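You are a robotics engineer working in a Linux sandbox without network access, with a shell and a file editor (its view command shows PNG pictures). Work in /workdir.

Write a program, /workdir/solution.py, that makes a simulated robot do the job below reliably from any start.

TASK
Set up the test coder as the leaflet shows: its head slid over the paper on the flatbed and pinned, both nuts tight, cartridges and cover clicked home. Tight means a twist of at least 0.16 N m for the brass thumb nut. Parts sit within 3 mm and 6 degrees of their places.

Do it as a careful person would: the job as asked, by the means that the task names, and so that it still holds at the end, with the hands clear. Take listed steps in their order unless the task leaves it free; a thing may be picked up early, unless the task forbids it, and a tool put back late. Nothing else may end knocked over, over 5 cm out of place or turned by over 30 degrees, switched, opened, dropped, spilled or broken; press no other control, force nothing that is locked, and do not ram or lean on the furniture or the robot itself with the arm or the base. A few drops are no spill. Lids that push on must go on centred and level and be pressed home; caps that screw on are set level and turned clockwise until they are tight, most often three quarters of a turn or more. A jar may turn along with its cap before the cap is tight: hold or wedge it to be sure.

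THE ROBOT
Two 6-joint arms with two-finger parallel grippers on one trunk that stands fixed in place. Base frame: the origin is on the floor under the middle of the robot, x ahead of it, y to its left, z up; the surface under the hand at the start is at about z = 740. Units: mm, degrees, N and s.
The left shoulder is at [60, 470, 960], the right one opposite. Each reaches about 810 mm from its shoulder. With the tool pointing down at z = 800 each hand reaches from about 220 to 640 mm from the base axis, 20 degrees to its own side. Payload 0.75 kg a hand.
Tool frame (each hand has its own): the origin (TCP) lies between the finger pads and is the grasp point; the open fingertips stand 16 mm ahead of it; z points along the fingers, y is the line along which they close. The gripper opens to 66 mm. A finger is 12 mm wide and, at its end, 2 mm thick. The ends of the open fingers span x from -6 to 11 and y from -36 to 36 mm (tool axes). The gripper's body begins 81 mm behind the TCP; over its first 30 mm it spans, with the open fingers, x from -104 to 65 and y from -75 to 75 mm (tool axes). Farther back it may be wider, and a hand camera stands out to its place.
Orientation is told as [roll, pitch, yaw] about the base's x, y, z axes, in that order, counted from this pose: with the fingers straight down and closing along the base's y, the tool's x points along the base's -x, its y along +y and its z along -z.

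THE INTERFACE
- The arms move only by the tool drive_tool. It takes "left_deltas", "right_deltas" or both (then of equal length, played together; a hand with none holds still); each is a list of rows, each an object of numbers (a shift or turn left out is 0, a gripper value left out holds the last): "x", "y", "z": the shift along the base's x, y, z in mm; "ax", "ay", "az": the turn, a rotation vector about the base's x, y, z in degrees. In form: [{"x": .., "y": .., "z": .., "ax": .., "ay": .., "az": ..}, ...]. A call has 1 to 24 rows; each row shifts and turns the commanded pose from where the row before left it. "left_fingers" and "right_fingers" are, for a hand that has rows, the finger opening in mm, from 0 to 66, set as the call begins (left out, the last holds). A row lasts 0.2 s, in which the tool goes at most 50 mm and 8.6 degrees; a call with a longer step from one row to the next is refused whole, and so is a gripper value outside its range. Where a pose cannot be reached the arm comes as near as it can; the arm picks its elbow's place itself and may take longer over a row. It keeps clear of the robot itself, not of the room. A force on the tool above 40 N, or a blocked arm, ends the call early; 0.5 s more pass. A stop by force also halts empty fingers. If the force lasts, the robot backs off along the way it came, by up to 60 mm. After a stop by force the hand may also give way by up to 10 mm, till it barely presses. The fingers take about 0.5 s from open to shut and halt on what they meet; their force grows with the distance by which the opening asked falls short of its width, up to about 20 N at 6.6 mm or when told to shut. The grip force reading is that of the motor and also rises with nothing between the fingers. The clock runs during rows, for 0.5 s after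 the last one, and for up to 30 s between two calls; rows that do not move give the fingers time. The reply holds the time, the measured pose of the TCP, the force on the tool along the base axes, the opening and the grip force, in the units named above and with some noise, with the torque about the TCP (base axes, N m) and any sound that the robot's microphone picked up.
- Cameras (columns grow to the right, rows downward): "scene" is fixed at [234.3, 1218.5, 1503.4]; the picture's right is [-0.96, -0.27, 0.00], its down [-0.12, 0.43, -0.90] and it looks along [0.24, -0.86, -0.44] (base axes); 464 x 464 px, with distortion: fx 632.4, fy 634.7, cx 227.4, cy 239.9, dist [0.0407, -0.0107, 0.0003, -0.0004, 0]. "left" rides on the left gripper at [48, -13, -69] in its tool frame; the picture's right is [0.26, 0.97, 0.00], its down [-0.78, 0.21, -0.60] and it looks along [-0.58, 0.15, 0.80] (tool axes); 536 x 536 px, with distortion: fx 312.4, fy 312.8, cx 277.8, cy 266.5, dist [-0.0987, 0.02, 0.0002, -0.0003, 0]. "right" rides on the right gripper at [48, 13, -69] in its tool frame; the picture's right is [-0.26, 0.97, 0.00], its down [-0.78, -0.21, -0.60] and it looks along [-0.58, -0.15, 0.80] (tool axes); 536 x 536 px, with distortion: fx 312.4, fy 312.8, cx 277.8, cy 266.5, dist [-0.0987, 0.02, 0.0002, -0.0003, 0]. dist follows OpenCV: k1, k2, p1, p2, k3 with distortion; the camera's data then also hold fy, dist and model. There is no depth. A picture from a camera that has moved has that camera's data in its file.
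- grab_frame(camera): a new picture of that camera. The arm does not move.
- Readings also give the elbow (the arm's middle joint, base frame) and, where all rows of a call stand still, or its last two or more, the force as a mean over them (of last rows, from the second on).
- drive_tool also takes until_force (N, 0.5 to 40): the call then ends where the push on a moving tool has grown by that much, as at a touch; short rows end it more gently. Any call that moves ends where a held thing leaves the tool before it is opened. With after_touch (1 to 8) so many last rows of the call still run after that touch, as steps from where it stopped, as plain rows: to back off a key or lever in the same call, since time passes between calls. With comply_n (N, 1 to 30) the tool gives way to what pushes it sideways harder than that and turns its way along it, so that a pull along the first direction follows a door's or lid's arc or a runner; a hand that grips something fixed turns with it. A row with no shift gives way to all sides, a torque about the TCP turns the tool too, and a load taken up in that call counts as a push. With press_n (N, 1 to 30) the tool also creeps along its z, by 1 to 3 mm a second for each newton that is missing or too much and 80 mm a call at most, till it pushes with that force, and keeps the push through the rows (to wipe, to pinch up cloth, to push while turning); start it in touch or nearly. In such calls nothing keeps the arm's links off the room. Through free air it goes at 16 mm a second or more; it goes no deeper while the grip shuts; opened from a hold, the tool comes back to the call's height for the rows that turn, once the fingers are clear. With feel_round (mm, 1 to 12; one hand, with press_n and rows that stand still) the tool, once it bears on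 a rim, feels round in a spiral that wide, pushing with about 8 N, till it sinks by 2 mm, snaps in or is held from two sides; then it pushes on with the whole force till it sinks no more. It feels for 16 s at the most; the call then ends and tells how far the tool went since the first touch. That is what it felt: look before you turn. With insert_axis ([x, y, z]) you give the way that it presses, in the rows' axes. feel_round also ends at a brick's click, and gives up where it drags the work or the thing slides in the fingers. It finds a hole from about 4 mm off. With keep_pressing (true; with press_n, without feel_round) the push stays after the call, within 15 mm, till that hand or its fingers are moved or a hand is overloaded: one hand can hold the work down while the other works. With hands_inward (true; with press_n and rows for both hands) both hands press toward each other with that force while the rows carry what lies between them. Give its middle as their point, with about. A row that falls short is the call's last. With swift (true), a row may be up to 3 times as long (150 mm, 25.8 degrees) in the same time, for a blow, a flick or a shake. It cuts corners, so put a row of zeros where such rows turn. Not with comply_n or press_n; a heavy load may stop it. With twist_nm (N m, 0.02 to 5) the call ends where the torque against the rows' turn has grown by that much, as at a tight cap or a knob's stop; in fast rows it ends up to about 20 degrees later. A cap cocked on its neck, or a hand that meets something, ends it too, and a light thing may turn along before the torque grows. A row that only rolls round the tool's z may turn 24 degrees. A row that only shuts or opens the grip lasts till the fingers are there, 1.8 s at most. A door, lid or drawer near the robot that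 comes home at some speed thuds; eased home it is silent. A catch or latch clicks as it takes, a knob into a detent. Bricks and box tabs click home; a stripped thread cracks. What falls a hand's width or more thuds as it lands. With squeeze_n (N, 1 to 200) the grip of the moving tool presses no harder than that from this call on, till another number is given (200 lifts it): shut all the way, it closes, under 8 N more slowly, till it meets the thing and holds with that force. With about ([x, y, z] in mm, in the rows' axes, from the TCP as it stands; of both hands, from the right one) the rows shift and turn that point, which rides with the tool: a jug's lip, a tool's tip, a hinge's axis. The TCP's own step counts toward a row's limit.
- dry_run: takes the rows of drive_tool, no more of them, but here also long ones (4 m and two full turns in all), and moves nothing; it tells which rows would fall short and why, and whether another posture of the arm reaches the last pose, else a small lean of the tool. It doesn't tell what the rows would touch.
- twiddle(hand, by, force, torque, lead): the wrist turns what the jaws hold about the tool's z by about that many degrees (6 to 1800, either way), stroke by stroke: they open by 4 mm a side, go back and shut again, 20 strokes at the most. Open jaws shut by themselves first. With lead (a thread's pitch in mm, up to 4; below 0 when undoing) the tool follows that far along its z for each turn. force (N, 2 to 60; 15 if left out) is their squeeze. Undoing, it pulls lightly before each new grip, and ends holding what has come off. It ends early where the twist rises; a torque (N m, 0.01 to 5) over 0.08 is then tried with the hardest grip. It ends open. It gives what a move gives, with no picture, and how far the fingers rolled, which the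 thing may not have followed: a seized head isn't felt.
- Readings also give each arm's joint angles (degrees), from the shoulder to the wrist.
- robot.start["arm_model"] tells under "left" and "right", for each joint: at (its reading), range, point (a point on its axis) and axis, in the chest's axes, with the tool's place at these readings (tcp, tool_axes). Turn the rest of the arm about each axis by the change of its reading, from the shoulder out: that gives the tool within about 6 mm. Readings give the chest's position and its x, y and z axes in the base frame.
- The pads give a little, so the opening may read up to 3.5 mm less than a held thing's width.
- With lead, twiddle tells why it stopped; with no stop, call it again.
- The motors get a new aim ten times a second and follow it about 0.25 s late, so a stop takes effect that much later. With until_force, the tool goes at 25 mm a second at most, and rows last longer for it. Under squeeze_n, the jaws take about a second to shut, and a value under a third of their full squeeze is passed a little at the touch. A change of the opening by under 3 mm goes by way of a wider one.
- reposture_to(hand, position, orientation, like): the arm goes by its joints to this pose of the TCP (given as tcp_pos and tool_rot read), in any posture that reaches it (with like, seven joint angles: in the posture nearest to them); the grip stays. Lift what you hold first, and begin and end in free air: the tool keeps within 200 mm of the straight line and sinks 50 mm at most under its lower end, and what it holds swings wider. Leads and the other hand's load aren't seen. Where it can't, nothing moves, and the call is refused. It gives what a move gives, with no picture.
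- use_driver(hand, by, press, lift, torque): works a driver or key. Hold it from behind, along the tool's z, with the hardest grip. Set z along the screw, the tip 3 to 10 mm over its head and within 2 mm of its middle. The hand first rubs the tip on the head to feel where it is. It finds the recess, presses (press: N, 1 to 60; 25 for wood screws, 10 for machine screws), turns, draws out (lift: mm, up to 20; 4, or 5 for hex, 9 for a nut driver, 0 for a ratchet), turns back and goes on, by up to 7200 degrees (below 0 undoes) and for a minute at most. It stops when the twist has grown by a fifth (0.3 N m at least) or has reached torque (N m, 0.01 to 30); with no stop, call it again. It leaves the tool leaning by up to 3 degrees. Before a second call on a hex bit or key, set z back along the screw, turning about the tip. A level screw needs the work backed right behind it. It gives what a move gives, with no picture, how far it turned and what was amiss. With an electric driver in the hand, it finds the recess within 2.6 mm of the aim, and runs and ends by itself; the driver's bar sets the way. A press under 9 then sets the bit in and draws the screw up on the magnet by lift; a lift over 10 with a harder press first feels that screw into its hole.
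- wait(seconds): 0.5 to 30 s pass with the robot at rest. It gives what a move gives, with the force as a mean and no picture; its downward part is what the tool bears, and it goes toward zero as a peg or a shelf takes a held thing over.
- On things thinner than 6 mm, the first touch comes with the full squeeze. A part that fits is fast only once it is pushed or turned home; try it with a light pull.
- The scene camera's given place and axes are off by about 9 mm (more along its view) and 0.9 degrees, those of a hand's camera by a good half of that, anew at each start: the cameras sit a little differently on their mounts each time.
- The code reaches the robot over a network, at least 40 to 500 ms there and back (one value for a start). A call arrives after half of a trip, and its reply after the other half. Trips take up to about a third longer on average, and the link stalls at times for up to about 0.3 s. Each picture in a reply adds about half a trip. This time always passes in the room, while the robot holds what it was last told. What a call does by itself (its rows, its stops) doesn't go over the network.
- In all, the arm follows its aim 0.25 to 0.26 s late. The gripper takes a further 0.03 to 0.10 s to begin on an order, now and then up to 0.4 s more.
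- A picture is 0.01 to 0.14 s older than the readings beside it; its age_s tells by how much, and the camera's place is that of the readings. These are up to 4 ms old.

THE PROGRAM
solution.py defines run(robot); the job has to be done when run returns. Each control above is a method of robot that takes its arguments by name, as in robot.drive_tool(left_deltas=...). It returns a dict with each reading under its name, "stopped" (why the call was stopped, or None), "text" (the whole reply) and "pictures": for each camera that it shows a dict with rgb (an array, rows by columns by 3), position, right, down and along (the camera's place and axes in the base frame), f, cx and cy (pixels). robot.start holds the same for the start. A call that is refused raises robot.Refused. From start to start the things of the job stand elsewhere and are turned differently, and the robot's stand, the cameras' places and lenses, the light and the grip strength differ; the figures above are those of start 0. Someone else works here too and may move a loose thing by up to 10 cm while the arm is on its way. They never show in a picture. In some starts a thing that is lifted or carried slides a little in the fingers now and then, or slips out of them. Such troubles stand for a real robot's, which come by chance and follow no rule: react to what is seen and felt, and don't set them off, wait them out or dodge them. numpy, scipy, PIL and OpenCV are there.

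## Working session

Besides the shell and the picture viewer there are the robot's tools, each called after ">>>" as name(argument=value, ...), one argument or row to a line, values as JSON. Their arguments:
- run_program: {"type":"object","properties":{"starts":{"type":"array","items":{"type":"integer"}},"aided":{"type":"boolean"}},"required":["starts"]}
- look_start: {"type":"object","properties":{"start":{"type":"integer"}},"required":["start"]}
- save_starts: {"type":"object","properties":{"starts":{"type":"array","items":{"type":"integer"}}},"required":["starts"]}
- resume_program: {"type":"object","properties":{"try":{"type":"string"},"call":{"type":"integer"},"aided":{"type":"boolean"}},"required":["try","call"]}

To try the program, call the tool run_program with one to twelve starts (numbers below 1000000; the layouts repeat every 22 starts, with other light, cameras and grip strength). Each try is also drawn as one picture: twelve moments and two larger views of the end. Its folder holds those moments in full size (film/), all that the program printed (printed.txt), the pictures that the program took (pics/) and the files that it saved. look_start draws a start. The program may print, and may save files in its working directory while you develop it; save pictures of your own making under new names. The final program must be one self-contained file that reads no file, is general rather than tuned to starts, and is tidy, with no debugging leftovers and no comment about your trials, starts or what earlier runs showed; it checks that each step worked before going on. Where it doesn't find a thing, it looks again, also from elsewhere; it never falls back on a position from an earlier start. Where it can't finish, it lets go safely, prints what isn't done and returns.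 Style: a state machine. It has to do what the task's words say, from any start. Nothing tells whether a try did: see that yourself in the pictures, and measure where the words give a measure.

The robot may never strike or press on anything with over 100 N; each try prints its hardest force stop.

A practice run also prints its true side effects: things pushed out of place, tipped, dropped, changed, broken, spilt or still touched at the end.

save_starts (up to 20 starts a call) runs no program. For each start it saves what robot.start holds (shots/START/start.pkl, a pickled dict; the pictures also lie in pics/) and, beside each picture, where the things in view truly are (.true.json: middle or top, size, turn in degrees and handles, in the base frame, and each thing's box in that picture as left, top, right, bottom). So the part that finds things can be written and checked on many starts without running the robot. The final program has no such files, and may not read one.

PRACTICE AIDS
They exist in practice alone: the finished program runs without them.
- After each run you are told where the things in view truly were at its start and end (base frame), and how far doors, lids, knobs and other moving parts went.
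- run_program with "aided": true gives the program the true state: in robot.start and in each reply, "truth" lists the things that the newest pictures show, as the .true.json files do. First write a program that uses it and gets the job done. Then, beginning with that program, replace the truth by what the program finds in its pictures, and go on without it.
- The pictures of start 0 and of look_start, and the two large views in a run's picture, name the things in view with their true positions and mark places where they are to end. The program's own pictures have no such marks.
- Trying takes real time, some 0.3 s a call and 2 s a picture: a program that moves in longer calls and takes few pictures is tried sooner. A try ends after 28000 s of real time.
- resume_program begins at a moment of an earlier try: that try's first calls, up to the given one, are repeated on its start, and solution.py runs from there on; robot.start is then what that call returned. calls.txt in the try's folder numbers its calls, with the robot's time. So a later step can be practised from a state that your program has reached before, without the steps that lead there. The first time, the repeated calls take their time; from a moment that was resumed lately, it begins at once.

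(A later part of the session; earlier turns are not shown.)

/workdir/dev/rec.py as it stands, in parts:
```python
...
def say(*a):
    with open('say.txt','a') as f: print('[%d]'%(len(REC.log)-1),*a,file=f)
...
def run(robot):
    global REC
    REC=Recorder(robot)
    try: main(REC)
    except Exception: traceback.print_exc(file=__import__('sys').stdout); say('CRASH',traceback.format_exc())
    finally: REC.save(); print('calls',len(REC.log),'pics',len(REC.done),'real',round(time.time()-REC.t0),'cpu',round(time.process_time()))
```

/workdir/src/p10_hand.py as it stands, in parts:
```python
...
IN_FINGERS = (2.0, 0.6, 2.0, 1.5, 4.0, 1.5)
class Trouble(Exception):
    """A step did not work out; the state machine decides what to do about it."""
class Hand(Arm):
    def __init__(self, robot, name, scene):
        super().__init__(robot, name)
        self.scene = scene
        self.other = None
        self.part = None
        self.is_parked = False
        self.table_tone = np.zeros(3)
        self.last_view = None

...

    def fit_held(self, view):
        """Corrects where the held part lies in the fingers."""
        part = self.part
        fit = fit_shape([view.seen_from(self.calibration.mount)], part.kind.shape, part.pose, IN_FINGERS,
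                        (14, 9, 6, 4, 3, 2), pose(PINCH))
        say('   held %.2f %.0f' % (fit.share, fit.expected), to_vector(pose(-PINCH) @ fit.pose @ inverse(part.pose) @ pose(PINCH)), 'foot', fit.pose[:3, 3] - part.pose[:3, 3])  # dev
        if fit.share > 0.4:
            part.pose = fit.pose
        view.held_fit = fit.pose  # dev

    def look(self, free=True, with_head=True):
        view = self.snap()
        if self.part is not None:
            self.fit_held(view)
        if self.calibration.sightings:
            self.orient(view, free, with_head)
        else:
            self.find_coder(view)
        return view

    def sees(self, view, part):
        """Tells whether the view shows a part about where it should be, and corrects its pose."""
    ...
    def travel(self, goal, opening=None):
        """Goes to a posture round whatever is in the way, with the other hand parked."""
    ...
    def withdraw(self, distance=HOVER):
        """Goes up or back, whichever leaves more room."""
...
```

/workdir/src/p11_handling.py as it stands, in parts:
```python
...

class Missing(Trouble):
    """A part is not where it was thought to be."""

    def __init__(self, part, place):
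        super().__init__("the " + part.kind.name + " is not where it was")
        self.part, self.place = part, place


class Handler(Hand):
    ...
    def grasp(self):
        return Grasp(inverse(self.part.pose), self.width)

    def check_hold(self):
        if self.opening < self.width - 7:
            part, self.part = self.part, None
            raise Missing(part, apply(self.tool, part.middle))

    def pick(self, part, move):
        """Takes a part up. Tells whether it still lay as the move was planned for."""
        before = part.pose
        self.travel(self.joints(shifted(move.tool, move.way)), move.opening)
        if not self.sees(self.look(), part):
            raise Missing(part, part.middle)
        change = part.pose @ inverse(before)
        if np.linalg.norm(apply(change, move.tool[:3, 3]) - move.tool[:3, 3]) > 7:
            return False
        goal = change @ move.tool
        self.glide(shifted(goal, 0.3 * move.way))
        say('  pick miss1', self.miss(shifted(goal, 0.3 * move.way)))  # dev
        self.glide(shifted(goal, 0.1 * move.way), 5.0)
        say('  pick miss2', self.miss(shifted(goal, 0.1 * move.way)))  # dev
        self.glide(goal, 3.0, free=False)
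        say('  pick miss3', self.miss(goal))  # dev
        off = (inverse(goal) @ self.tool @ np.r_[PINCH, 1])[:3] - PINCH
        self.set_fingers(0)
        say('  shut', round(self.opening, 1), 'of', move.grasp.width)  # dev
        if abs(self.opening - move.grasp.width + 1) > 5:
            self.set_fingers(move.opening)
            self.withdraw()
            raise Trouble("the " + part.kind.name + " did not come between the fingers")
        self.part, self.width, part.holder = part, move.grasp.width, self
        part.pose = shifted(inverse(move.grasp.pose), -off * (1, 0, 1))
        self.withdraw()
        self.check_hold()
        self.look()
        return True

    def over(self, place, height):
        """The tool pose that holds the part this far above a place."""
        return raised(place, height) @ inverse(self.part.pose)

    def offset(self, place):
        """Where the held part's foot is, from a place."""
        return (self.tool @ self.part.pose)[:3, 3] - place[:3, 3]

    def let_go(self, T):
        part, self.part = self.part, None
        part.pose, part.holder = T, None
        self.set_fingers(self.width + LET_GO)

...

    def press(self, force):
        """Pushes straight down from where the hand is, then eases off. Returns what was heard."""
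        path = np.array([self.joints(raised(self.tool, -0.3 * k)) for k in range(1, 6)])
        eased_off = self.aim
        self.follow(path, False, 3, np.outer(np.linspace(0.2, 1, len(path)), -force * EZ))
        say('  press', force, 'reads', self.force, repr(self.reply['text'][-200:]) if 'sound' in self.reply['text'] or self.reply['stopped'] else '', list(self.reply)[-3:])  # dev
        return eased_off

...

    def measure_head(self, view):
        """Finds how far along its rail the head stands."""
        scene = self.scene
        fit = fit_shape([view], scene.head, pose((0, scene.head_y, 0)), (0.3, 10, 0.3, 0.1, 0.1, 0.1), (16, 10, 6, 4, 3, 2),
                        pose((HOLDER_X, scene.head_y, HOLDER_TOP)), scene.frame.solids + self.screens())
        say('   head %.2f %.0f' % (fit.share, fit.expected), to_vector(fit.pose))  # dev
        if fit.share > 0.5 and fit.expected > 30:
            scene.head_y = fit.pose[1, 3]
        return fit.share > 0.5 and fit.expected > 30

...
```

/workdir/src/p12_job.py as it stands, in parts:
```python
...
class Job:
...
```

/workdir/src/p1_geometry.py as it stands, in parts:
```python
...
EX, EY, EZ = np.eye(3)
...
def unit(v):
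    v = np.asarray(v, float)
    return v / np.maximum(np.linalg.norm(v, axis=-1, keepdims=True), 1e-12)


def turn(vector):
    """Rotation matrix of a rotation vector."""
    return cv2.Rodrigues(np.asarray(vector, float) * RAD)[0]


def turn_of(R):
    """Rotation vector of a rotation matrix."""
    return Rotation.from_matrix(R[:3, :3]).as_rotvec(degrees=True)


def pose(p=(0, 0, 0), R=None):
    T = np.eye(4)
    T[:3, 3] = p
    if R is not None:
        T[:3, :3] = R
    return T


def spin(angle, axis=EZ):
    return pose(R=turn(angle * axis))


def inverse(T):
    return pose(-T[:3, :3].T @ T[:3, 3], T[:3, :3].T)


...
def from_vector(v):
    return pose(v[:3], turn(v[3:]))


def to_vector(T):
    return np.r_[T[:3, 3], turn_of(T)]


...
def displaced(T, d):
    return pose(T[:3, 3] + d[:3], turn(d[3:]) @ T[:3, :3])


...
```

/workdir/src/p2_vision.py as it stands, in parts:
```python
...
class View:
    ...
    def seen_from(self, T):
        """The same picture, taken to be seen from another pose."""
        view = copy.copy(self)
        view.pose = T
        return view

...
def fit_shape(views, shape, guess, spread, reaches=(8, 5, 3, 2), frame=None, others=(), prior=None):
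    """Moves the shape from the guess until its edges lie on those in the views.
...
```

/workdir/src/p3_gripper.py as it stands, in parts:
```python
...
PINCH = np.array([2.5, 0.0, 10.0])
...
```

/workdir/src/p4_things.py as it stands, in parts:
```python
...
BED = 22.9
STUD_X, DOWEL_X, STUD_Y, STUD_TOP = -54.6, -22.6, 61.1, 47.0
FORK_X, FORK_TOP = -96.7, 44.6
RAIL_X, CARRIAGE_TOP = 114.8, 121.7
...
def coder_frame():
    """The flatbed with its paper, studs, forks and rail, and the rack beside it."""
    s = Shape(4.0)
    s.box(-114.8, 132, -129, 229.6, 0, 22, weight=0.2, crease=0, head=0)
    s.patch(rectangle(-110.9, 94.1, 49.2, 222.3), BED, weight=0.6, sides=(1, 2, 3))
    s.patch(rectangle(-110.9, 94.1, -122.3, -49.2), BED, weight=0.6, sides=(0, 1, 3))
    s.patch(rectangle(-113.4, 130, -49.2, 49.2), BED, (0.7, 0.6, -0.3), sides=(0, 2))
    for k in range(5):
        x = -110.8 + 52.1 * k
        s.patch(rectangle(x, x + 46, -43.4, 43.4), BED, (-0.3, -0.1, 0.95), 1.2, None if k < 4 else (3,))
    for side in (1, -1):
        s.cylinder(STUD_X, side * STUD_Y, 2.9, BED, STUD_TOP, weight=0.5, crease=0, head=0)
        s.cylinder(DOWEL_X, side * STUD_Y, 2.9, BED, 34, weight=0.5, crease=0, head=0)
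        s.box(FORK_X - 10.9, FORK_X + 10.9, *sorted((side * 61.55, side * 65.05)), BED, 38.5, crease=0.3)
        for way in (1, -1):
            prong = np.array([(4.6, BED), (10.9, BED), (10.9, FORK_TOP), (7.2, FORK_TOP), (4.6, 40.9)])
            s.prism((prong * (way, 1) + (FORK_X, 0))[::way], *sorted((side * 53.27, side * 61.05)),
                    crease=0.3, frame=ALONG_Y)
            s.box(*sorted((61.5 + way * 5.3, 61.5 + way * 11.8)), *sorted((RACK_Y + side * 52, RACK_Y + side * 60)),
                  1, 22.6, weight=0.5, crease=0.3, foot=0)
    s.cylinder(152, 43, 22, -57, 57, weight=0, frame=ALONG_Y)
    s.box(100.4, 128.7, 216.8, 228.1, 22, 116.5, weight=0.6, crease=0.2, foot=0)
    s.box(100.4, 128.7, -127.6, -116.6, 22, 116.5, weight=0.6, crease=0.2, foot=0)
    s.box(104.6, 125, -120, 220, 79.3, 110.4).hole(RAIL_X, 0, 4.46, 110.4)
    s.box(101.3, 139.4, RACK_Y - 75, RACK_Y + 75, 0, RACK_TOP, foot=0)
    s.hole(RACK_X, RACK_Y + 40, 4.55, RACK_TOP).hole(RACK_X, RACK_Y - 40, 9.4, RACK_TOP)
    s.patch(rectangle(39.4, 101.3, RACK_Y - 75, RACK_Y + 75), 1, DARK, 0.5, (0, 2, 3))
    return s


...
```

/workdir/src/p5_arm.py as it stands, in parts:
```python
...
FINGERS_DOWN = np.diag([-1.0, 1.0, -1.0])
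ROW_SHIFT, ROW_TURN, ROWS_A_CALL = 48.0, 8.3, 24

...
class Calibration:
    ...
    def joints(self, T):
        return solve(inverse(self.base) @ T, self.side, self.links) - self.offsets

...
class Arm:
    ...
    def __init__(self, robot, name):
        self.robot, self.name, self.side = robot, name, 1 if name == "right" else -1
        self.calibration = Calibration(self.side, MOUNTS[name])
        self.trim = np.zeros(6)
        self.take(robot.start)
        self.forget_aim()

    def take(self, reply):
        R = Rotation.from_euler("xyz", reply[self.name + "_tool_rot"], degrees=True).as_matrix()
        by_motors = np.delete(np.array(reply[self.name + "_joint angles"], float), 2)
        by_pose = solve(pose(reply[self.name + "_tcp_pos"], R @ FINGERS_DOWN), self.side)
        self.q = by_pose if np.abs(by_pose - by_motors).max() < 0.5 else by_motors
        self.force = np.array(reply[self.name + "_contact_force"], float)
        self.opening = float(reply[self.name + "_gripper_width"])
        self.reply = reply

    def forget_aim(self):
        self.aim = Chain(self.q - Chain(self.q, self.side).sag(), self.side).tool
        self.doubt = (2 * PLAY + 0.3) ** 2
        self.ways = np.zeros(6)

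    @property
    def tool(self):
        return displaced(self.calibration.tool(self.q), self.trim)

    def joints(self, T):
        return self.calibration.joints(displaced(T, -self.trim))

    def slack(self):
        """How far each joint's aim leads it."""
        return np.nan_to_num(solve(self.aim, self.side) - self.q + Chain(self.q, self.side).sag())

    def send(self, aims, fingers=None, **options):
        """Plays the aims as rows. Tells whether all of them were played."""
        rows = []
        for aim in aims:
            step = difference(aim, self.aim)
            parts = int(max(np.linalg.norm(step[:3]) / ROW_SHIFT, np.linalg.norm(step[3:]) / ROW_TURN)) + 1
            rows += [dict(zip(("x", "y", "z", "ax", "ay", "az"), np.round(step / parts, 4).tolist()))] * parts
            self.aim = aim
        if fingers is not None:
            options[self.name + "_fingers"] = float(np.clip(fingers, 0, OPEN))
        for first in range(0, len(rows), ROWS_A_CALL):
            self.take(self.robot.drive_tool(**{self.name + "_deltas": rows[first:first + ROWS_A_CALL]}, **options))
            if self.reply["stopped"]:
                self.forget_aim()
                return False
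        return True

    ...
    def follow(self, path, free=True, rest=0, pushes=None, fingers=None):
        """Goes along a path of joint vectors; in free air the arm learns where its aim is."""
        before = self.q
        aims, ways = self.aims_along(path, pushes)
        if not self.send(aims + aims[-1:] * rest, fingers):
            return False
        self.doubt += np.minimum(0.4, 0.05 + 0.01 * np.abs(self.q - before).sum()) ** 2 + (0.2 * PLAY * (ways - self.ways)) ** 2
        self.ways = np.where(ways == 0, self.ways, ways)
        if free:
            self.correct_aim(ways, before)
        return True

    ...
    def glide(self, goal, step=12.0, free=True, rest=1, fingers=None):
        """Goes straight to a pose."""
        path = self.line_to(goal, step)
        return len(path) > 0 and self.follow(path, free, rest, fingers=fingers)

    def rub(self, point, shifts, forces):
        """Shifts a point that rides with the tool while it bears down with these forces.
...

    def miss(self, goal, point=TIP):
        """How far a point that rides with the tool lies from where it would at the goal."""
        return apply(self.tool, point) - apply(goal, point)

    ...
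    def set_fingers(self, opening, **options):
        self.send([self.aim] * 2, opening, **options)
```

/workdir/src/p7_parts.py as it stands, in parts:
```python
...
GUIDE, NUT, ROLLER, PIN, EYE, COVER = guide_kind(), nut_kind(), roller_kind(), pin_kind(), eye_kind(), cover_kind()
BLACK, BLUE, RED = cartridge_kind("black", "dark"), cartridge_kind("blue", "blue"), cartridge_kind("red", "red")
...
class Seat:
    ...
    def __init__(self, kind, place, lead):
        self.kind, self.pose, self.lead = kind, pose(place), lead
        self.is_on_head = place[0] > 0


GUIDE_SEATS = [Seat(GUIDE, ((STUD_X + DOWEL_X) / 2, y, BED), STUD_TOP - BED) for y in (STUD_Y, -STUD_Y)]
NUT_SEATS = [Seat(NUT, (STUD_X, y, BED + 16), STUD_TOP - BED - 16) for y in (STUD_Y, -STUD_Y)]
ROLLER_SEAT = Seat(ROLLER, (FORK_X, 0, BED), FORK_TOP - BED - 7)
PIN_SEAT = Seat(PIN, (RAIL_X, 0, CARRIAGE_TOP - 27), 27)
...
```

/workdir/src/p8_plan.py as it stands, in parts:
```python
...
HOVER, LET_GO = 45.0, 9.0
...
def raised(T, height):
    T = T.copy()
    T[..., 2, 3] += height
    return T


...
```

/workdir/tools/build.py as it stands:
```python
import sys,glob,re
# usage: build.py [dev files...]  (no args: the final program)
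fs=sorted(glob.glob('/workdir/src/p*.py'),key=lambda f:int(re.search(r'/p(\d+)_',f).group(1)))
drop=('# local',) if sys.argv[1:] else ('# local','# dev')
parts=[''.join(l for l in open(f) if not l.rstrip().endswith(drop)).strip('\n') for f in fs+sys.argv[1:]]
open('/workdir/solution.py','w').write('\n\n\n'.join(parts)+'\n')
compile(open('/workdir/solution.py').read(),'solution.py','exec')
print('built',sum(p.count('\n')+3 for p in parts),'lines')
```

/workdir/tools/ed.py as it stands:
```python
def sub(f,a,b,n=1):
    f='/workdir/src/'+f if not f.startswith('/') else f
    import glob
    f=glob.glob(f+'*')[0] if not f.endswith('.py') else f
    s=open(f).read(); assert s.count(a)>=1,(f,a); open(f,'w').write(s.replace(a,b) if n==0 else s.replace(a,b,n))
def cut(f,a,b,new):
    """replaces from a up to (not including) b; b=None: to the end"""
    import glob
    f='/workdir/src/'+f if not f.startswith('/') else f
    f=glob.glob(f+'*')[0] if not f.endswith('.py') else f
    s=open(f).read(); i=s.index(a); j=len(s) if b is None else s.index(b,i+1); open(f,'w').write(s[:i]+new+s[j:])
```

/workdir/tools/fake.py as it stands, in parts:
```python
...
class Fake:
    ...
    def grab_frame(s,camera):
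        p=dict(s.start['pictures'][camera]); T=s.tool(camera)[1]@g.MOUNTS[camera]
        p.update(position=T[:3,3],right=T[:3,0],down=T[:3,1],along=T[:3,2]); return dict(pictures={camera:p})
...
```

```bash
cd /workdir && PYTHONPATH=tools python3 - <<'EOF'
from ed import *
sub('p5_','''        self.opening = float(reply[self.name + "_gripper_width"])
''','''        self.twist = -float(reply[self.name + "_moment"][2])
        self.opening = float(reply[self.name + "_gripper_width"])
        self.has_clicked = self.has_clicked or any(sound in str(reply.get("heard")) for sound in ("snap", "click"))
''')
sub('p5_','''        self.trim = np.zeros(6)
        self.take(robot.start)''','''        self.trim = np.zeros(6)
        self.has_clicked = False
        self.take(robot.start)''')
sub('p5_','''    def send(self, aims, fingers=None, **options):
        """Plays the aims as rows. Tells whether all of them were played."""''','''    @property
    def is_blocked(self):
        return self.force[2] > BLOCKED

    def send(self, aims, fingers=None, row_turn=ROW_TURN, **options):
        """Plays the aims as rows. Tells whether all of them were played."""''')
sub('p5_','np.linalg.norm(step[3:]) / ROW_TURN)) + 1\n            rows +=','np.linalg.norm(step[3:]) / row_turn)) + 1\n            rows +=')
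sub('p5_','ROW_SHIFT, ROW_TURN, ROWS_A_CALL = 48.0, 8.3, 24','ROW_SHIFT, ROW_TURN, ROW_ROLL, ROWS_A_CALL = 48.0, 8.3, 22.0, 24\nBLOCKED = 4.2')
sub('p5_','''        if free:
            self.correct_aim''','''        if free and not self.is_blocked:
            self.correct_aim''')
sub('p5_','''    def miss(self''','''    def roll(self, angle, step=ROW_ROLL, fingers=None, **options):
        """Turns the hand about its own axis, once the fingers have gone to their opening."""
        aims = [self.aim @ spin(share * angle) for share in np.linspace(0, 1, int(abs(angle) / step) + 2)[1:]]
        return self.send([self.aim] * (0 if fingers is None else 4) + aims, fingers, ROW_ROLL + 1, **options)

    def miss(self''')
sub('p10_','''        self.part = None
        self.is_parked''','''        self.part, self.grip = None, None
        self.is_parked''')
cut('p10_','    def fit_held(','    def look(self','''    def fit_held(self, view):
        """Corrects where the held part lies: it can slide between the pads and pivot on them."""
        part, pinch = self.part, pose(PINCH)
        slip = to_vector(inverse(pinch) @ part.pose @ self.grip.pose @ pinch) * (1, 0, 1, 0, 1, 0)

        def slipped(pivot):
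            return pinch @ from_vector(slip + (0, 0, 0, 0, pivot, 0)) @ inverse(self.grip.pose @ pinch)

        best, merit = None, 0.4
        for pivot in (0, 6, -6, 15, -15, 28, -28):
            if abs(pivot) < 10 or merit < 0.55:
                fit = fit_shape([view.seen_from(self.calibration.mount)], part.kind.shape, slipped(pivot), IN_FINGERS,
                                (14, 9, 6, 4, 3, 2), pinch)
                if fit.share - 0.06 * (pivot != 0) > merit:
                    best, merit = fit, fit.share - 0.06 * (pivot != 0)
        view.held_fit = fit.pose if best is None else best.pose  # dev
        say('   held %.2f %.0f' % (merit, fit.expected), to_vector(inverse(pinch) @ view.held_fit @ self.grip.pose @ pinch), 'foot', view.held_fit[:3, 3] - part.pose[:3, 3])  # dev
        if best is not None:
            part.pose = best.pose

''')
sub('p10_','''        if self.part is not None:
            self.fit_held(view)''','''        if self.part is not None and free:
            self.fit_held(view)''')
sub('p11_','self.part, self.width, part.holder = part, move.grasp.width, self','self.part, self.grip, self.width, part.holder = part, move.grasp, move.grasp.width, self')
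cut('p11_','    def press(self','    def measure_head(','''    def height(self, place):
        return self.offset(place)[2]

    def bear_down(self, depth, force, sideways=np.zeros((1, 3))):
        """Lowers the held part, then keeps that force on it while it goes along the sideways shifts."""
        down = np.outer((0.4, 0.8, 1, 1), depth * -EZ if np.isscalar(depth) else depth)
        forces = force * np.r_[0, 0, 0.5, np.ones(1 + len(sideways))]
        self.rub(self.part.pose[:3, 3], np.vstack([down, down[-1] + sideways]), forces)

    def enter(self, place, lead, way=None):
        """Feels for the opening with the held part and tells whether its foot went in.

        It goes round in a spiral, or it leans one way and slides that way until its lower edge catches.
        """
        start = place if way is None else displaced(place, np.r_[-SLANT_REACH * way, SLANT * np.cross(EZ, way)])
        self.glide(self.over(start, lead + 10), 5.0)
        self.look()
        self.glide(self.over(start, lead + 5.5), 4.0)
        self.glide(self.over(start, lead + 3), 3.0)
        miss = self.offset(start) - lead * EZ  # dev
        self.bear_down((lead - 0.7) * EZ - self.offset(start), 3.0,
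                       SPIRAL if way is None else np.outer(np.linspace(0.8, 2 * SLANT_REACH + 1.5, 7), way))
        say('  TRY', self.part.kind.name, way, 'miss', miss, 'slid', self.offset(place) - lead * EZ, self.force[2])  # dev
        for _ in range(3):
            if self.is_blocked or self.height(place) < lead - 4.5:
                break
            self.bear_down(self.offset(place) * (-0.5, -0.5, 0) - 2.5 * EZ, 2.5)
            say('    pushed', self.offset(place) - lead * EZ, self.force[2])  # dev
        return self.height(place) < lead - (4.5 if self.is_blocked else 3.0)

    def lift_off(self, place, height):
        self.glide(raised(self.tool, height - self.height(place)), 5.0, free=False)
        self.check_hold()

    def press_home(self, place, clicks):
        """Presses the entered part down to its place and tells whether it got there."""
        if self.height(place) > 7:
            self.glide(self.over(place, 3), 3.0, free=False)
        for attempt, force in enumerate((6, 10, 14, 18, 22) if clicks else (4, 5, 7, 9, 12)):
            is_high = self.height(place) > (5 if clicks or attempt == 0 else 0)
            self.bear_down(np.clip(self.height(place) + 0.5, 0, 4), force, SPIRAL if is_high else np.zeros((1, 3)))
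            say('  PRESS', force, self.offset(place), self.force[2], self.has_clicked)  # dev
            if self.has_clicked if clicks else self.height(place) < 1.2 and self.is_blocked:
                return True
        return False

    def fit(self, seat, move):
        part, place = self.part, move.place
        self.travel(self.joints(self.over(place, seat.lead + 15)))
        self.check_hold()
        self.look()
        if part.kind is NUT:
            return self.tighten(place, seat.lead)
        self.has_clicked = False
        for way in (None, *DIAGONALS[:2], None, *DIAGONALS[2:], None, *DIAGONALS):
            if self.enter(place, seat.lead, way) and self.press_home(place, seat.clicks):
                break
            self.lift_off(place, seat.lead + 15)
        else:
            raise Trouble("the " + part.kind.name + " does not go in")
        self.bear_down(0, -2.0)
        self.let_go(place)
        part.seat = seat
        self.withdraw()
        self.sees(self.look(), copy.copy(part))

    def tighten(self, place, lead):
        part = self.part
        self.roll(-150 - self.side * self.q[5])
        place = place @ spin(turn_of(inverse(place) @ self.tool @ part.pose)[2])
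        self.glide(self.over(place, lead + 10), 5.0)
        self.look()
        self.glide(self.over(place, lead + 5.5), 4.0)
        self.glide(self.over(place, lead + 3), 3.0)
        self.bear_down((lead - 0.7) * EZ - self.offset(place), 3.0, 0.7 * SPIRAL)
        say('  NUT on', self.offset(place), self.force)
        def truth():
            r = self.robot.grab_frame(camera=self.name)
            return [(t['centre'], t['yaw']) for t in r['truth'] if 'nut' in t['name'] and t['centre'][2] > 770]
        height = self.height(place)
        for stroke in range(12):
            before = self.q[5]
            self.roll(150 - self.side * self.q[5], twist_nm=0.25)
            say('  STROKE', round(abs(self.q[5] - before)), self.offset(place), self.force, 'twist %.2f' % self.twist, round(self.opening, 1), self.reply['stopped'], truth())
            if self.reply['stopped'] or abs(self.twist) > 0.15:
                for _ in range(3):
                    self.roll(6, 3)
                    say('   MORE', self.q[5], self.force, 'twist %.2f' % self.twist, truth())
                if abs(self.twist) > 0.15:
                    break
            height = max(0, min(height, self.height(place)) - 0.4)
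            self.roll(-150 - self.side * self.q[5], fingers=self.width + LET_GO)
            self.glide(self.over(place, height), 3.0)
            self.set_fingers(0)
            self.bear_down(0.5, 2.0)
        self.let_go(place)
        self.withdraw()
        self.sees(self.look(), copy.copy(part))

''')
sub('p11_','class Missing(','''SLANT, SLANT_REACH = 4.5, 2.3
DIAGONALS = unit([(0.8, 1, 0), (-0.8, -1, 0), (-0.8, 1, 0), (0.8, -1, 0)])
SPIRAL = np.array([turn(52 * k * EZ)[:, 0] * (0.6 + 0.16 * k) * (k < 17) for k in range(1, 18)])


class Missing(''')
sub('p7_','''        self.is_on_head = place[0] > 0''','''        self.is_on_head = place[0] > 0
        self.clicks = kind in (BLACK, BLUE, RED, COVER)''')
sub('p7_','FORK_TOP - BED - 7)','FORK_END_TOP - BED - 7)')
sub('p4_','FORK_X, FORK_TOP = -96.7, 44.6','FORK_X, FORK_TOP, FORK_END_TOP = -96.7, 44.6, 38.5')
sub('p4_','BED, 38.5, crease','BED, FORK_END_TOP, crease')
EOF
cat > dev/x_nut.py <<'EOF'
def main(robot):
    job=Job(robot); job.steps=GUIDE_SEATS+NUT_SEATS+[ROLLER_SEAT]; job.run()
EOF
python3 tools/build.py dev/rec.py dev/x_nut.py
```

```text
built 2264 lines
```

>>> run_program(
  starts=[10,11],
  aided=true,
)

```text
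start 10: the program ran to its end; ended at 689 s after 291 calls; force stops 0; side effects: none; picture: runs/018_start10/film.png
truly, at the start (base frame, mm): paper guide middle [395.0, -260.0, 748.0], turned 88.0 degrees; paper guide middle [427.0, -346.0, 748.0], turned 14.0 degrees; hold-down roller middle [512.0, -300.0, 760.0], turned -90.0 degrees; lock pin middle [389.0, -205.0, 750.0], turned 31.0 degrees; photo eye middle [321.0, -180.0, 764.0], turned -104.0 degrees; brass thumb nut middle [678.0, -201.0, 748.0], turned -180.0 degrees; brass thumb nut middle [307.0, -228.0, 748.0], turned 142.0 degrees; print cartridge middle [692.0, 175.0, 770.0], turned 150.0 degrees; print cartridge middle [299.0, 97.0, 770.0], turned 4.0 degrees; print cartridge middle [437.0, 243.0, 770.0], turned -3.0 degrees; head cover middle [617.0, 363.0, 765.0], turned 32.0 degrees; coder head middle [524.0, 97.0, 807.0], slid to 0.0 (shut 0.0, open 215.0)
truly, at the end (base frame, mm): paper guide middle [412.0, -110.0, 770.0], turned 90.0 degrees; paper guide middle [412.0, 12.0, 770.0], turned -90.0 degrees; lock pin middle [389.0, -205.0, 750.0], turned 31.0 degrees; photo eye middle [321.0, -180.0, 764.0], turned -104.0 degrees; brass thumb nut middle [395.0, 11.0, 786.0], turned -99.0 degrees; print cartridge middle [692.0, 175.0, 770.0], turned 150.0 degrees; print cartridge middle [299.0, 97.0, 770.0], turned 4.0 degrees; head cover middle [617.0, 363.0, 765.0], turned 32.0 degrees
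truly, parts that move: coder head slides from 0 (shut) to 215 (open) mm: 0 at the start, 0 to 0 on the way, 0 at the end
calls 292 pics 46 real 529 cpu 60

start 11: the program ran to its end; ended at 102 s after 42 calls; force stops 0; side effects: tc guide0 is still touched; picture: runs/018_start11/film.png
truly, at the start (base frame, mm): paper guide middle [436.0, -385.0, 748.0], turned -177.0 degrees; paper guide middle [365.0, -199.0, 748.0], turned 122.0 degrees; hold-down roller middle [462.0, -250.0, 760.0], turned -90.0 degrees; lock pin middle [282.0, -260.0, 750.0], turned -37.0 degrees; photo eye middle [387.0, -268.0, 764.0], turned -1.0 degrees; brass thumb nut middle [255.0, -124.0, 748.0], turned -53.0 degrees; brass thumb nut middle [678.0, -320.0, 748.0], turned -139.0 degrees; print cartridge middle [297.0, 336.0, 770.0], turned 137.0 degrees; print cartridge middle [329.0, 268.0, 770.0], turned -21.0 degrees; print cartridge middle [412.0, 287.0, 770.0], turned 156.0 degrees; head cover middle [545.0, 406.0, 765.0], turned 159.0 degrees; coder head middle [474.0, 147.0, 807.0], slid to 0.0 (shut 0.0, open 215.0)
truly, at the end (base frame, mm): paper guide middle [439.0, -383.0, 970.0], turned -176.0 degrees; paper guide middle [365.0, -199.0, 748.0], turned 122.0 degrees; hold-down roller middle [462.0, -250.0, 760.0], turned -90.0 degrees; photo eye middle [387.0, -268.0, 764.0], turned -1.0 degrees; brass thumb nut middle [255.0, -124.0, 748.0], turned -53.0 degrees; brass thumb nut middle [678.0, -320.0, 748.0], turned -139.0 degrees; print cartridge middle [297.0, 336.0, 770.0], turned 137.0 degrees; print cartridge middle [329.0, 268.0, 770.0], turned -21.0 degrees; print cartridge middle [412.0, 287.0, 770.0], turned 156.0 degrees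; head cover middle [545.0, 406.0, 765.0], turned 159.0 degrees; coder head middle [474.0, 147.0, 807.0], slid to 0.0 (shut 0.0, open 215.0)
truly, parts that move: coder head slides from 0 (shut) to 215 (open) mm: 0 at the start, 0 to 0 on the way, 0 at the end
Not done: nowhere to set the paper guide down
calls 43 pics 18 real 95 cpu 42
```

```bash
cd /workdir && sed 's/  */ /g; s/\[ /[/g; s/ \]/]/g' runs/018_start10/say.txt | grep -v -E "orient|STATE|pick miss" | cut -c1-170 | tail -n +2 | head -120; echo; tail -22 runs/018_start11/say.txt | cut -c1-200
```

```text
[31] FETCH paper guide right cost 2.4 1.3 direct width 22 lean 7 [-23. -295.8 7.9]
[34] sees paper guide 0.00 0.00 134 [0. 0. 0. 0. 0. 0.]
[34] TROUBLE the paper guide is not where it was
[36] found [('paper guide', array([-87.8, -308. , 8.]))]
[36] FETCH paper guide right cost 2.4 1.3 direct width 22 lean 7 [-87.8 -308. 8.]
[38] sees paper guide 0.79 0.80 134 [0.5 0.2 0.1 -0. -0. 0.1]
[42] shut 21.0 of 22
[44] held 0.61 106 [-0.9 -0.5 0.8 0.1 -1.4 -0.4] foot [-1.5 -0.5 0.9]
[44] FIT paper guide cost 0.8 lean 9 q [57. 59.8 45.5 -9.4 71. -120.3]
[47] held 0.66 106 [-1.1 -0.5 0.7 -0.1 -1. -0.2] foot [-0.2 0. -0.1]
[49] held 0.66 106 [-1. -0.6 0.7 0.1 -1. -0.2] foot [0.1 -0.1 0.]
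[52] TRY paper guide None miss [0.9 -0.2 3.6] slid [-1.8 -0. -7.8] -0.8
[54] PRESS 4 [-1.3 1.5 -2.] 5.0 False
[58] sees paper guide 0.37 0.75 105 [-0.3 0.5 -0.1 0. -0. -1.]
[58] FETCH paper guide right cost 2.6 1.9 direct width 22 lean 0 [-54.6 -209.9 8.1]
[61] sees paper guide 0.84 0.86 143 [0.5 -0.3 -0.1 -0.1 -0. -0.2]
[65] shut 21.0 of 22
[67] held 0.70 111 [0.3 0. -0.8 -0.4 -1. -0.4] foot [-0.1 0.1 -0.3]
[67] FIT paper guide cost 1.0 lean 1 q [45.6 44.3 76.1 -0.8 61.7 45.6]
[69] held 0.75 111 [0.3 0. -1. 0.1 0. -0.1] foot [0.1 -0.1 -0.2]
[71] held 0.75 112 [0.4 -0. -1. -0. -0. -0.1] foot [0.1 -0.1 0.]
[74] TRY paper guide None miss [-0.4 -0.5 3.6] slid [-0.7 -0.2 -4.3] 1.5
[75] pushed [0.6 1.1 -7.4] 1.9
[77] PRESS 4 [0.6 1. -0.4] 7.5 False
[81] sees paper guide 0.35 0.72 132 [0.4 0.6 -0.1 -0. 0. -0.4]
[81] FETCH thumb nut right cost 1.5 0.4 direct width 26 lean 0 [-143.2 -177.8 8.7]
[83] sees thumb nut 0.80 0.83 109 [-0.2 -0.1 0.2 -0. -0. -1.7]
[87] shut 24.6 of 26
[89] held 0.83 78 [-1.3 0.1 -2.5 -0.3 1.8 -0.] foot [1.2 0.1 -0.7]
[89] FIT thumb nut cost 0.8 lean 2 q [56.1 60.5 40.4 -3. 79.3 56.5]
[91] held 0.84 77 [-1.1 0.2 -2.9 -0.1 2.4 -0.1] foot [0.3 0.1 -0.3]
[94] held 0.81 77 [-1.1 0.2 -2.5 0.1 -0.8 -0.1] foot [-0.7 -0. 0.2]
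[97] NUT on [-0.7 -0.1 6.3] [3.7 4.8 4.]
[99] STROKE 299 [0. -0.7 5.1] [6.2 11.2 5.2] twist 0.02 24.5 None [([395.0, 11.0, 792.0], -16.0)]
[105] STROKE 300 [0.2 1.7 6.4] [-0.8 -0.1 1.6] twist -0.03 24.7 None [([395.0, 11.0, 791.0], 44.0)]
[111] STROKE 301 [-0.2 -0.9 3.6] [-5.3 -7.6 1.3] twist -0.01 24.8 None [([395.0, 11.0, 790.0], 103.0)]
[117] STROKE 300 [0.2 -0.1 3.5] [-4.8 -5.4 3.7] twist -0.05 24.7 None [([395.0, 11.0, 789.0], 162.0)]
[123] STROKE 300 [0.1 -0.4 0.7] [-6.6 -9.5 1.3] twist -0.01 24.4 None [([395.0, 11.0, 788.0], -138.0)]
[129] STROKE 300 [-0. -0.7 -2.1] [1.7 3.7 3.6] twist 0.01 24.6 None [([395.0, 11.0, 787.0], -78.0)]
[135] STROKE 301 [19. -10.6 0.5] [-2. -11.9 0.5] twist 0.01 0.0 None [([395.0, 11.0, 788.0], 105.0)]
[141] STROKE 301 [0.1 -0.6 0.6] [2.6 -2.5 9.3] twist -0.00 24.3 None [([395.0, 11.0, 787.0], 132.0)]
[147] STROKE 300 [-14. 17.2 -1.6] [7.5 16.3 2.8] twist -0.07 0.0 None [([395.0, 11.0, 787.0], 142.0)]
[153] STROKE 301 [0. 1.5 -2.] [-0.8 1. 4.6] twist -0.06 24.6 None [([395.0, 11.0, 787.0], -47.0)]
[158] REPLY ['stopped in row 6 (right hand): the torque grew by the amount asked; the commanded pose is now the measured one']
[159] STROKE 102 [1.8 -8. -0.2] [-0.3 -0.9 4.7] twist -0.05 21.9 stopped in row 6 (right hand): the torque grew by the amount asked; the commanded pose is now the measure
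[161] MORE -43.40789836204665 [0.1 -0.9 6.5] twist -0.10 [([395.0, 11.0, 786.0], -99.0)]
[163] MORE -37.75775566345683 [0.9 0.8 7.] twist -0.15 [([395.0, 11.0, 786.0], -99.0)]
[165] MORE -31.760573287885315 [-17.2 -23.8 2.6] twist -0.14 [([395.0, 11.0, 786.0], -99.0)]
[170] REPLY ['stopped in row 6 (right hand): the torque grew by the amount asked; the commanded pose is now the measured one']
[171] STROKE 94 [6.9 -17.5 -2.3] [-7.2 -12.1 0.9] twist -0.03 0.0 stopped in row 6 (right hand): the torque grew by the amount asked; the commanded pose is now the measur
[173] MORE -53.61688546995195 [5.3 5. 2.3] twist -0.03 [([395.0, 11.0, 786.0], -99.0)]
[175] MORE -47.461298313966765 [-3.5 -6.2 -0.1] twist -0.01 [([395.0, 11.0, 786.0], -99.0)]
[177] MORE -41.39546708698577 [-10.6 -14.7 1.1] twist -0.05 [([395.0, 11.0, 786.0], -99.0)]
[184] sees thumb nut 0.41 0.84 112 [0.7 0.2 0.1 0. 0. -0.2]
[184] FETCH thumb nut right cost 5.9 1.5 staged width 26 lean 30 [227.6 -152.1 8.6]
[188] sees thumb nut 0.74 0.77 91 [1.1 1. 0.1 -0. 0. 1.4]
[192] shut 24.5 of 26
[194] held 0.64 64 [0.2 0.3 -1.1 0.1 -0.3 -0.1] foot [0.4 0.3 -1.6]
[194] REST cost 2.4 [-121.7 -220. 0. -0. -0. -150.] lean 30
[197] held 0.65 64 [-1.5 0.5 0.4 0.3 0.4 -0.] foot [-1.7 0.1 1.6]
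[199] set down [0.5 1.4 3.1]
[201] FETCH thumb nut right cost 0.7 0.4 direct width 26 lean 0 [-121.2 -218.6 8.7]
[203] sees thumb nut 0.77 0.79 109 [-0. -1. 0.2 -0. -0. -0.4]
[207] shut 24.3 of 26
[209] held 0.85 77 [-1. 0.1 -1.4 -0.2 2.1 -0.1] foot [0.5 0.2 -1.3]
[209] FIT thumb nut cost 0.4 lean 2 q [48. 38.6 83.1 -3.2 58.1 49.]
[211] held 0.83 77 [-0.9 0.1 -1.5 -0.1 2.5 -0.1] foot [0.2 -0.1 -0.1]
[214] held 0.78 77 [-0.8 0.1 -1.5 -0.2 0.6 -0.] foot [-0.3 0. -0.]
[217] NUT on [0.7 0.4 6.4] [-0.1 -0.1 3.2]
[219] STROKE 302 [-0. 0.9 5.7] [1.6 2.1 0.3] twist -0.01 24.3 None [([395.0, -111.0, 792.0], -148.0), ([395.0, 11.0, 786.0], -99.0)]
[225] STROKE 302 [0.2 0.2 4.2] [-1.1 -1.6 5.8] twist -0.05 24.5 None [([395.0, -111.0, 791.0], -88.0), ([395.0, 11.0, 786.0], -99.0)]
[231] STROKE 302 [-0.2 -0.8 2.9] [-4.6 -5.1 3.2] twist 0.02 24.8 None [([395.0, -111.0, 790.0], -29.0), ([395.0, 11.0, 786.0], -99.0)]
[237] STROKE 301 [0.2 0.9 1.] [-1.6 -1.8 3.6] twist -0.00 24.4 None [([395.0, -111.0, 789.0], 32.0), ([395.0, 11.0, 786.0], -99.0)]
[243] STROKE 301 [-0.1 -0.1 -0.6] [-1.6 -2. 2.] twist 0.01 24.4 None [([395.0, -111.0, 788.0], 92.0), ([395.0, 11.0, 786.0], -99.0)]
[249] STROKE 301 [0.3 -0.2 -1.3] [-2.9 -3.9 1.2] twist 0.02 24.3 None [([395.0, -111.0, 787.0], 152.0), ([395.0, 11.0, 786.0], -99.0)]
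[255] STROKE 301 [0.3 0.4 -0.7] [-5.2 -6. 0.4] twist -0.02 24.1 None [([395.0, -111.0, 787.0], -148.0), ([395.0, 11.0, 786.0], -99.0)]
[260] REPLY ['stopped in row 7 (right hand): the torque grew by the amount asked; the commanded pose is now the measured one']
[261] STROKE 127 [-3.7 -8.9 -1.4] [-1.9 -2.5 1.6] twist -0.01 21.3 stopped in row 7 (right hand): the torque grew by the amount asked; the commanded pose is now the measu
[263] MORE -20.44204737137337 [-4.7 -4.6 2.8] twist -0.23 [([395.0, -111.0, 786.0], 133.0), ([395.0, 11.0, 786.0], -99.0)]
[265] MORE -13.836450972294255 [-5.9 -5.8 4.8] twist -0.08 [([395.0, -111.0, 786.0], 133.0), ([395.0, 11.0, 786.0], -99.0)]
[267] MORE -8.637637704910091 [-6.3 -7.5 6.5] twist -0.24 [([395.0, -111.0, 786.0], 133.0), ([395.0, 11.0, 786.0], -99.0)]
[270] sees thumb nut 0.44 0.89 111 [-0.5 -0.4 0.1 0. -0. 1.]
[270] FETCH roller right cost 0.7 0.1 direct width 22 lean 0 [61.5 -250.2 20.]
[272] sees roller 0.80 0.82 146 [1. 1.7 -0.1 -0. -0. -0.]
[276] shut 20.9 of 22
[278] held 0.80 99 [-1.3 -0.1 0.3 -0. 0.5 0.2] foot [0.4 -0.1 -0.3]
[278] FIT roller cost 0.5 lean 1 q [55.4 45. 74.3 -1.5 62.2 145.2]
[280] held 0.80 99 [-2.4 -0.2 0.5 -0. 1. 0.3] foot [-1. -0.1 0.3]
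[282] held 0.80 99 [-3.1 -0.2 0.8 -0. 1.4 0.5] foot [-0.7 -0.1 0.2]
[285] TRY roller None miss [-0.5 0.5 2.7] slid [-0.6 -0.3 -5.] -0.4
[286] PRESS 4 [-0. 1.1 -0.1] 6.4 False
[290] sees roller 0.39 0.80 150 [0. 0.4 -0.2 0. -0. 0.2]

[32]    orient 0.87 129 [-0.6 -0.2 -0.4 -0.  -0.   0. ]
[32]    sees paper guide 0.86 0.88 132 [ 0.1  0.   0.1 -0.   0.  -0.1]
[33]   pick miss1 [-0.9  0.2 -0.7]
[34]   pick miss2 [-0.3  0.2 -1.1]
[35]   pick miss3 [-1.  -0.4 -1.7]
[36]   shut 21.0 of 22
[38]    held 0.68 110 [-0.6 -0.1 -2.4  0.5 -0.2  0.2] foot [-0.8 -0.2 -0.7]
[38]    orient 0.81 74 [-0.   0.1  0.   0.  -0.   0. ]
[38] STATE carry cpu 36
[38] TROUBLE nowhere to set the paper guide down
[38] STATE recover cpu 37
[39] STATE carry cpu 37
[39] TROUBLE nowhere to set the paper guide down
[39] STATE recover cpu 39
[40] STATE carry cpu 39
[40] TROUBLE nowhere to set the paper guide down
[40] STATE recover cpu 40
[41] STATE carry cpu 40
[41] TROUBLE nowhere to set the paper guide down
[41] STATE recover cpu 41
[42] STATE carry cpu 41
[42] TROUBLE nowhere to set the paper guide down
```

```bash
cd /workdir; ls; wc -l src/*.py dev/*.py tools/*.py; ls runs | tail -20
```

```text
dev
pics
runs
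shots
solution.py
src
start0
tools
view
   237 src/p10_hand.py
   218 src/p11_handling.py
   215 src/p12_job.py
   210 src/p1_geometry.py
   196 src/p2_vision.py
    60 src/p3_gripper.py
    71 src/p4_things.py
   305 src/p5_arm.py
    89 src/p6_sight.py
   149 src/p7_parts.py
   274 src/p8_plan.py
   183 src/p9_find.py
    20 dev/armlog.py
    20 dev/base0.py
    57 dev/data.py
    24 dev/kin0.py
    13 dev/lay.py
    10 dev/logs.py
    98 dev/old_collect.py
    20 dev/partmodels.py
    37 dev/pfit.py
    51 dev/pmodel.py
    48 dev/pmodel2.py
    40 dev/rec.py
    12 dev/recorder.py
    43 dev/x_enter.py
    10 dev/x_hand.py
     2 dev/x_nut.py
    20 dev/x_servo.py
    30 dev/x_survey.py
    52 tools/ba.py
    19 tools/ba2.py
     8 tools/build.py
    36 tools/cal1.py
     8 tools/cal2.py
    37 tools/cal3.py
    11 tools/cal4.py
    22 tools/cal5.py
    10 tools/cal6.py
    11 tools/ed.py
    27 tools/fake.py
    30 tools/fing.py
    45 tools/fing2.py
    19 tools/layouts.py
    11 tools/sheet.py
    16 tools/t1.py
    10 tools/t_arm.py
    24 tools/t_arm2.py
    18 tools/t_arm3.py
    17 tools/t_bear.py
    23 tools/t_col.py
    10 tools/t_crops.py
    19 tools/t_dims.py
     9 tools/t_drift.py
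    11 tools/t_drift2.py
    20 tools/t_find.py
    13 tools/t_hand.py
    14 tools/t_held.py
    31 tools/t_leaf.py
    16 tools/t_parts.py
    31 tools/t_plan.py
    40 tools/t_play.py
    18 tools/t_reach.py
    13 tools/t_seats.py
    26 tools/tri.py
    18 tools/v6.py
    15 tools/zoom.py
  3520 total
011_start36
011_start38
011_start40
011_start42
012_start12
013_start1
013_start12
013_start8
013_start9
014_start9
015_start8
015_start9
016_start12
016_start8
016_start9
017_start1
017_start8
017_start9
018_start10
018_start11
```

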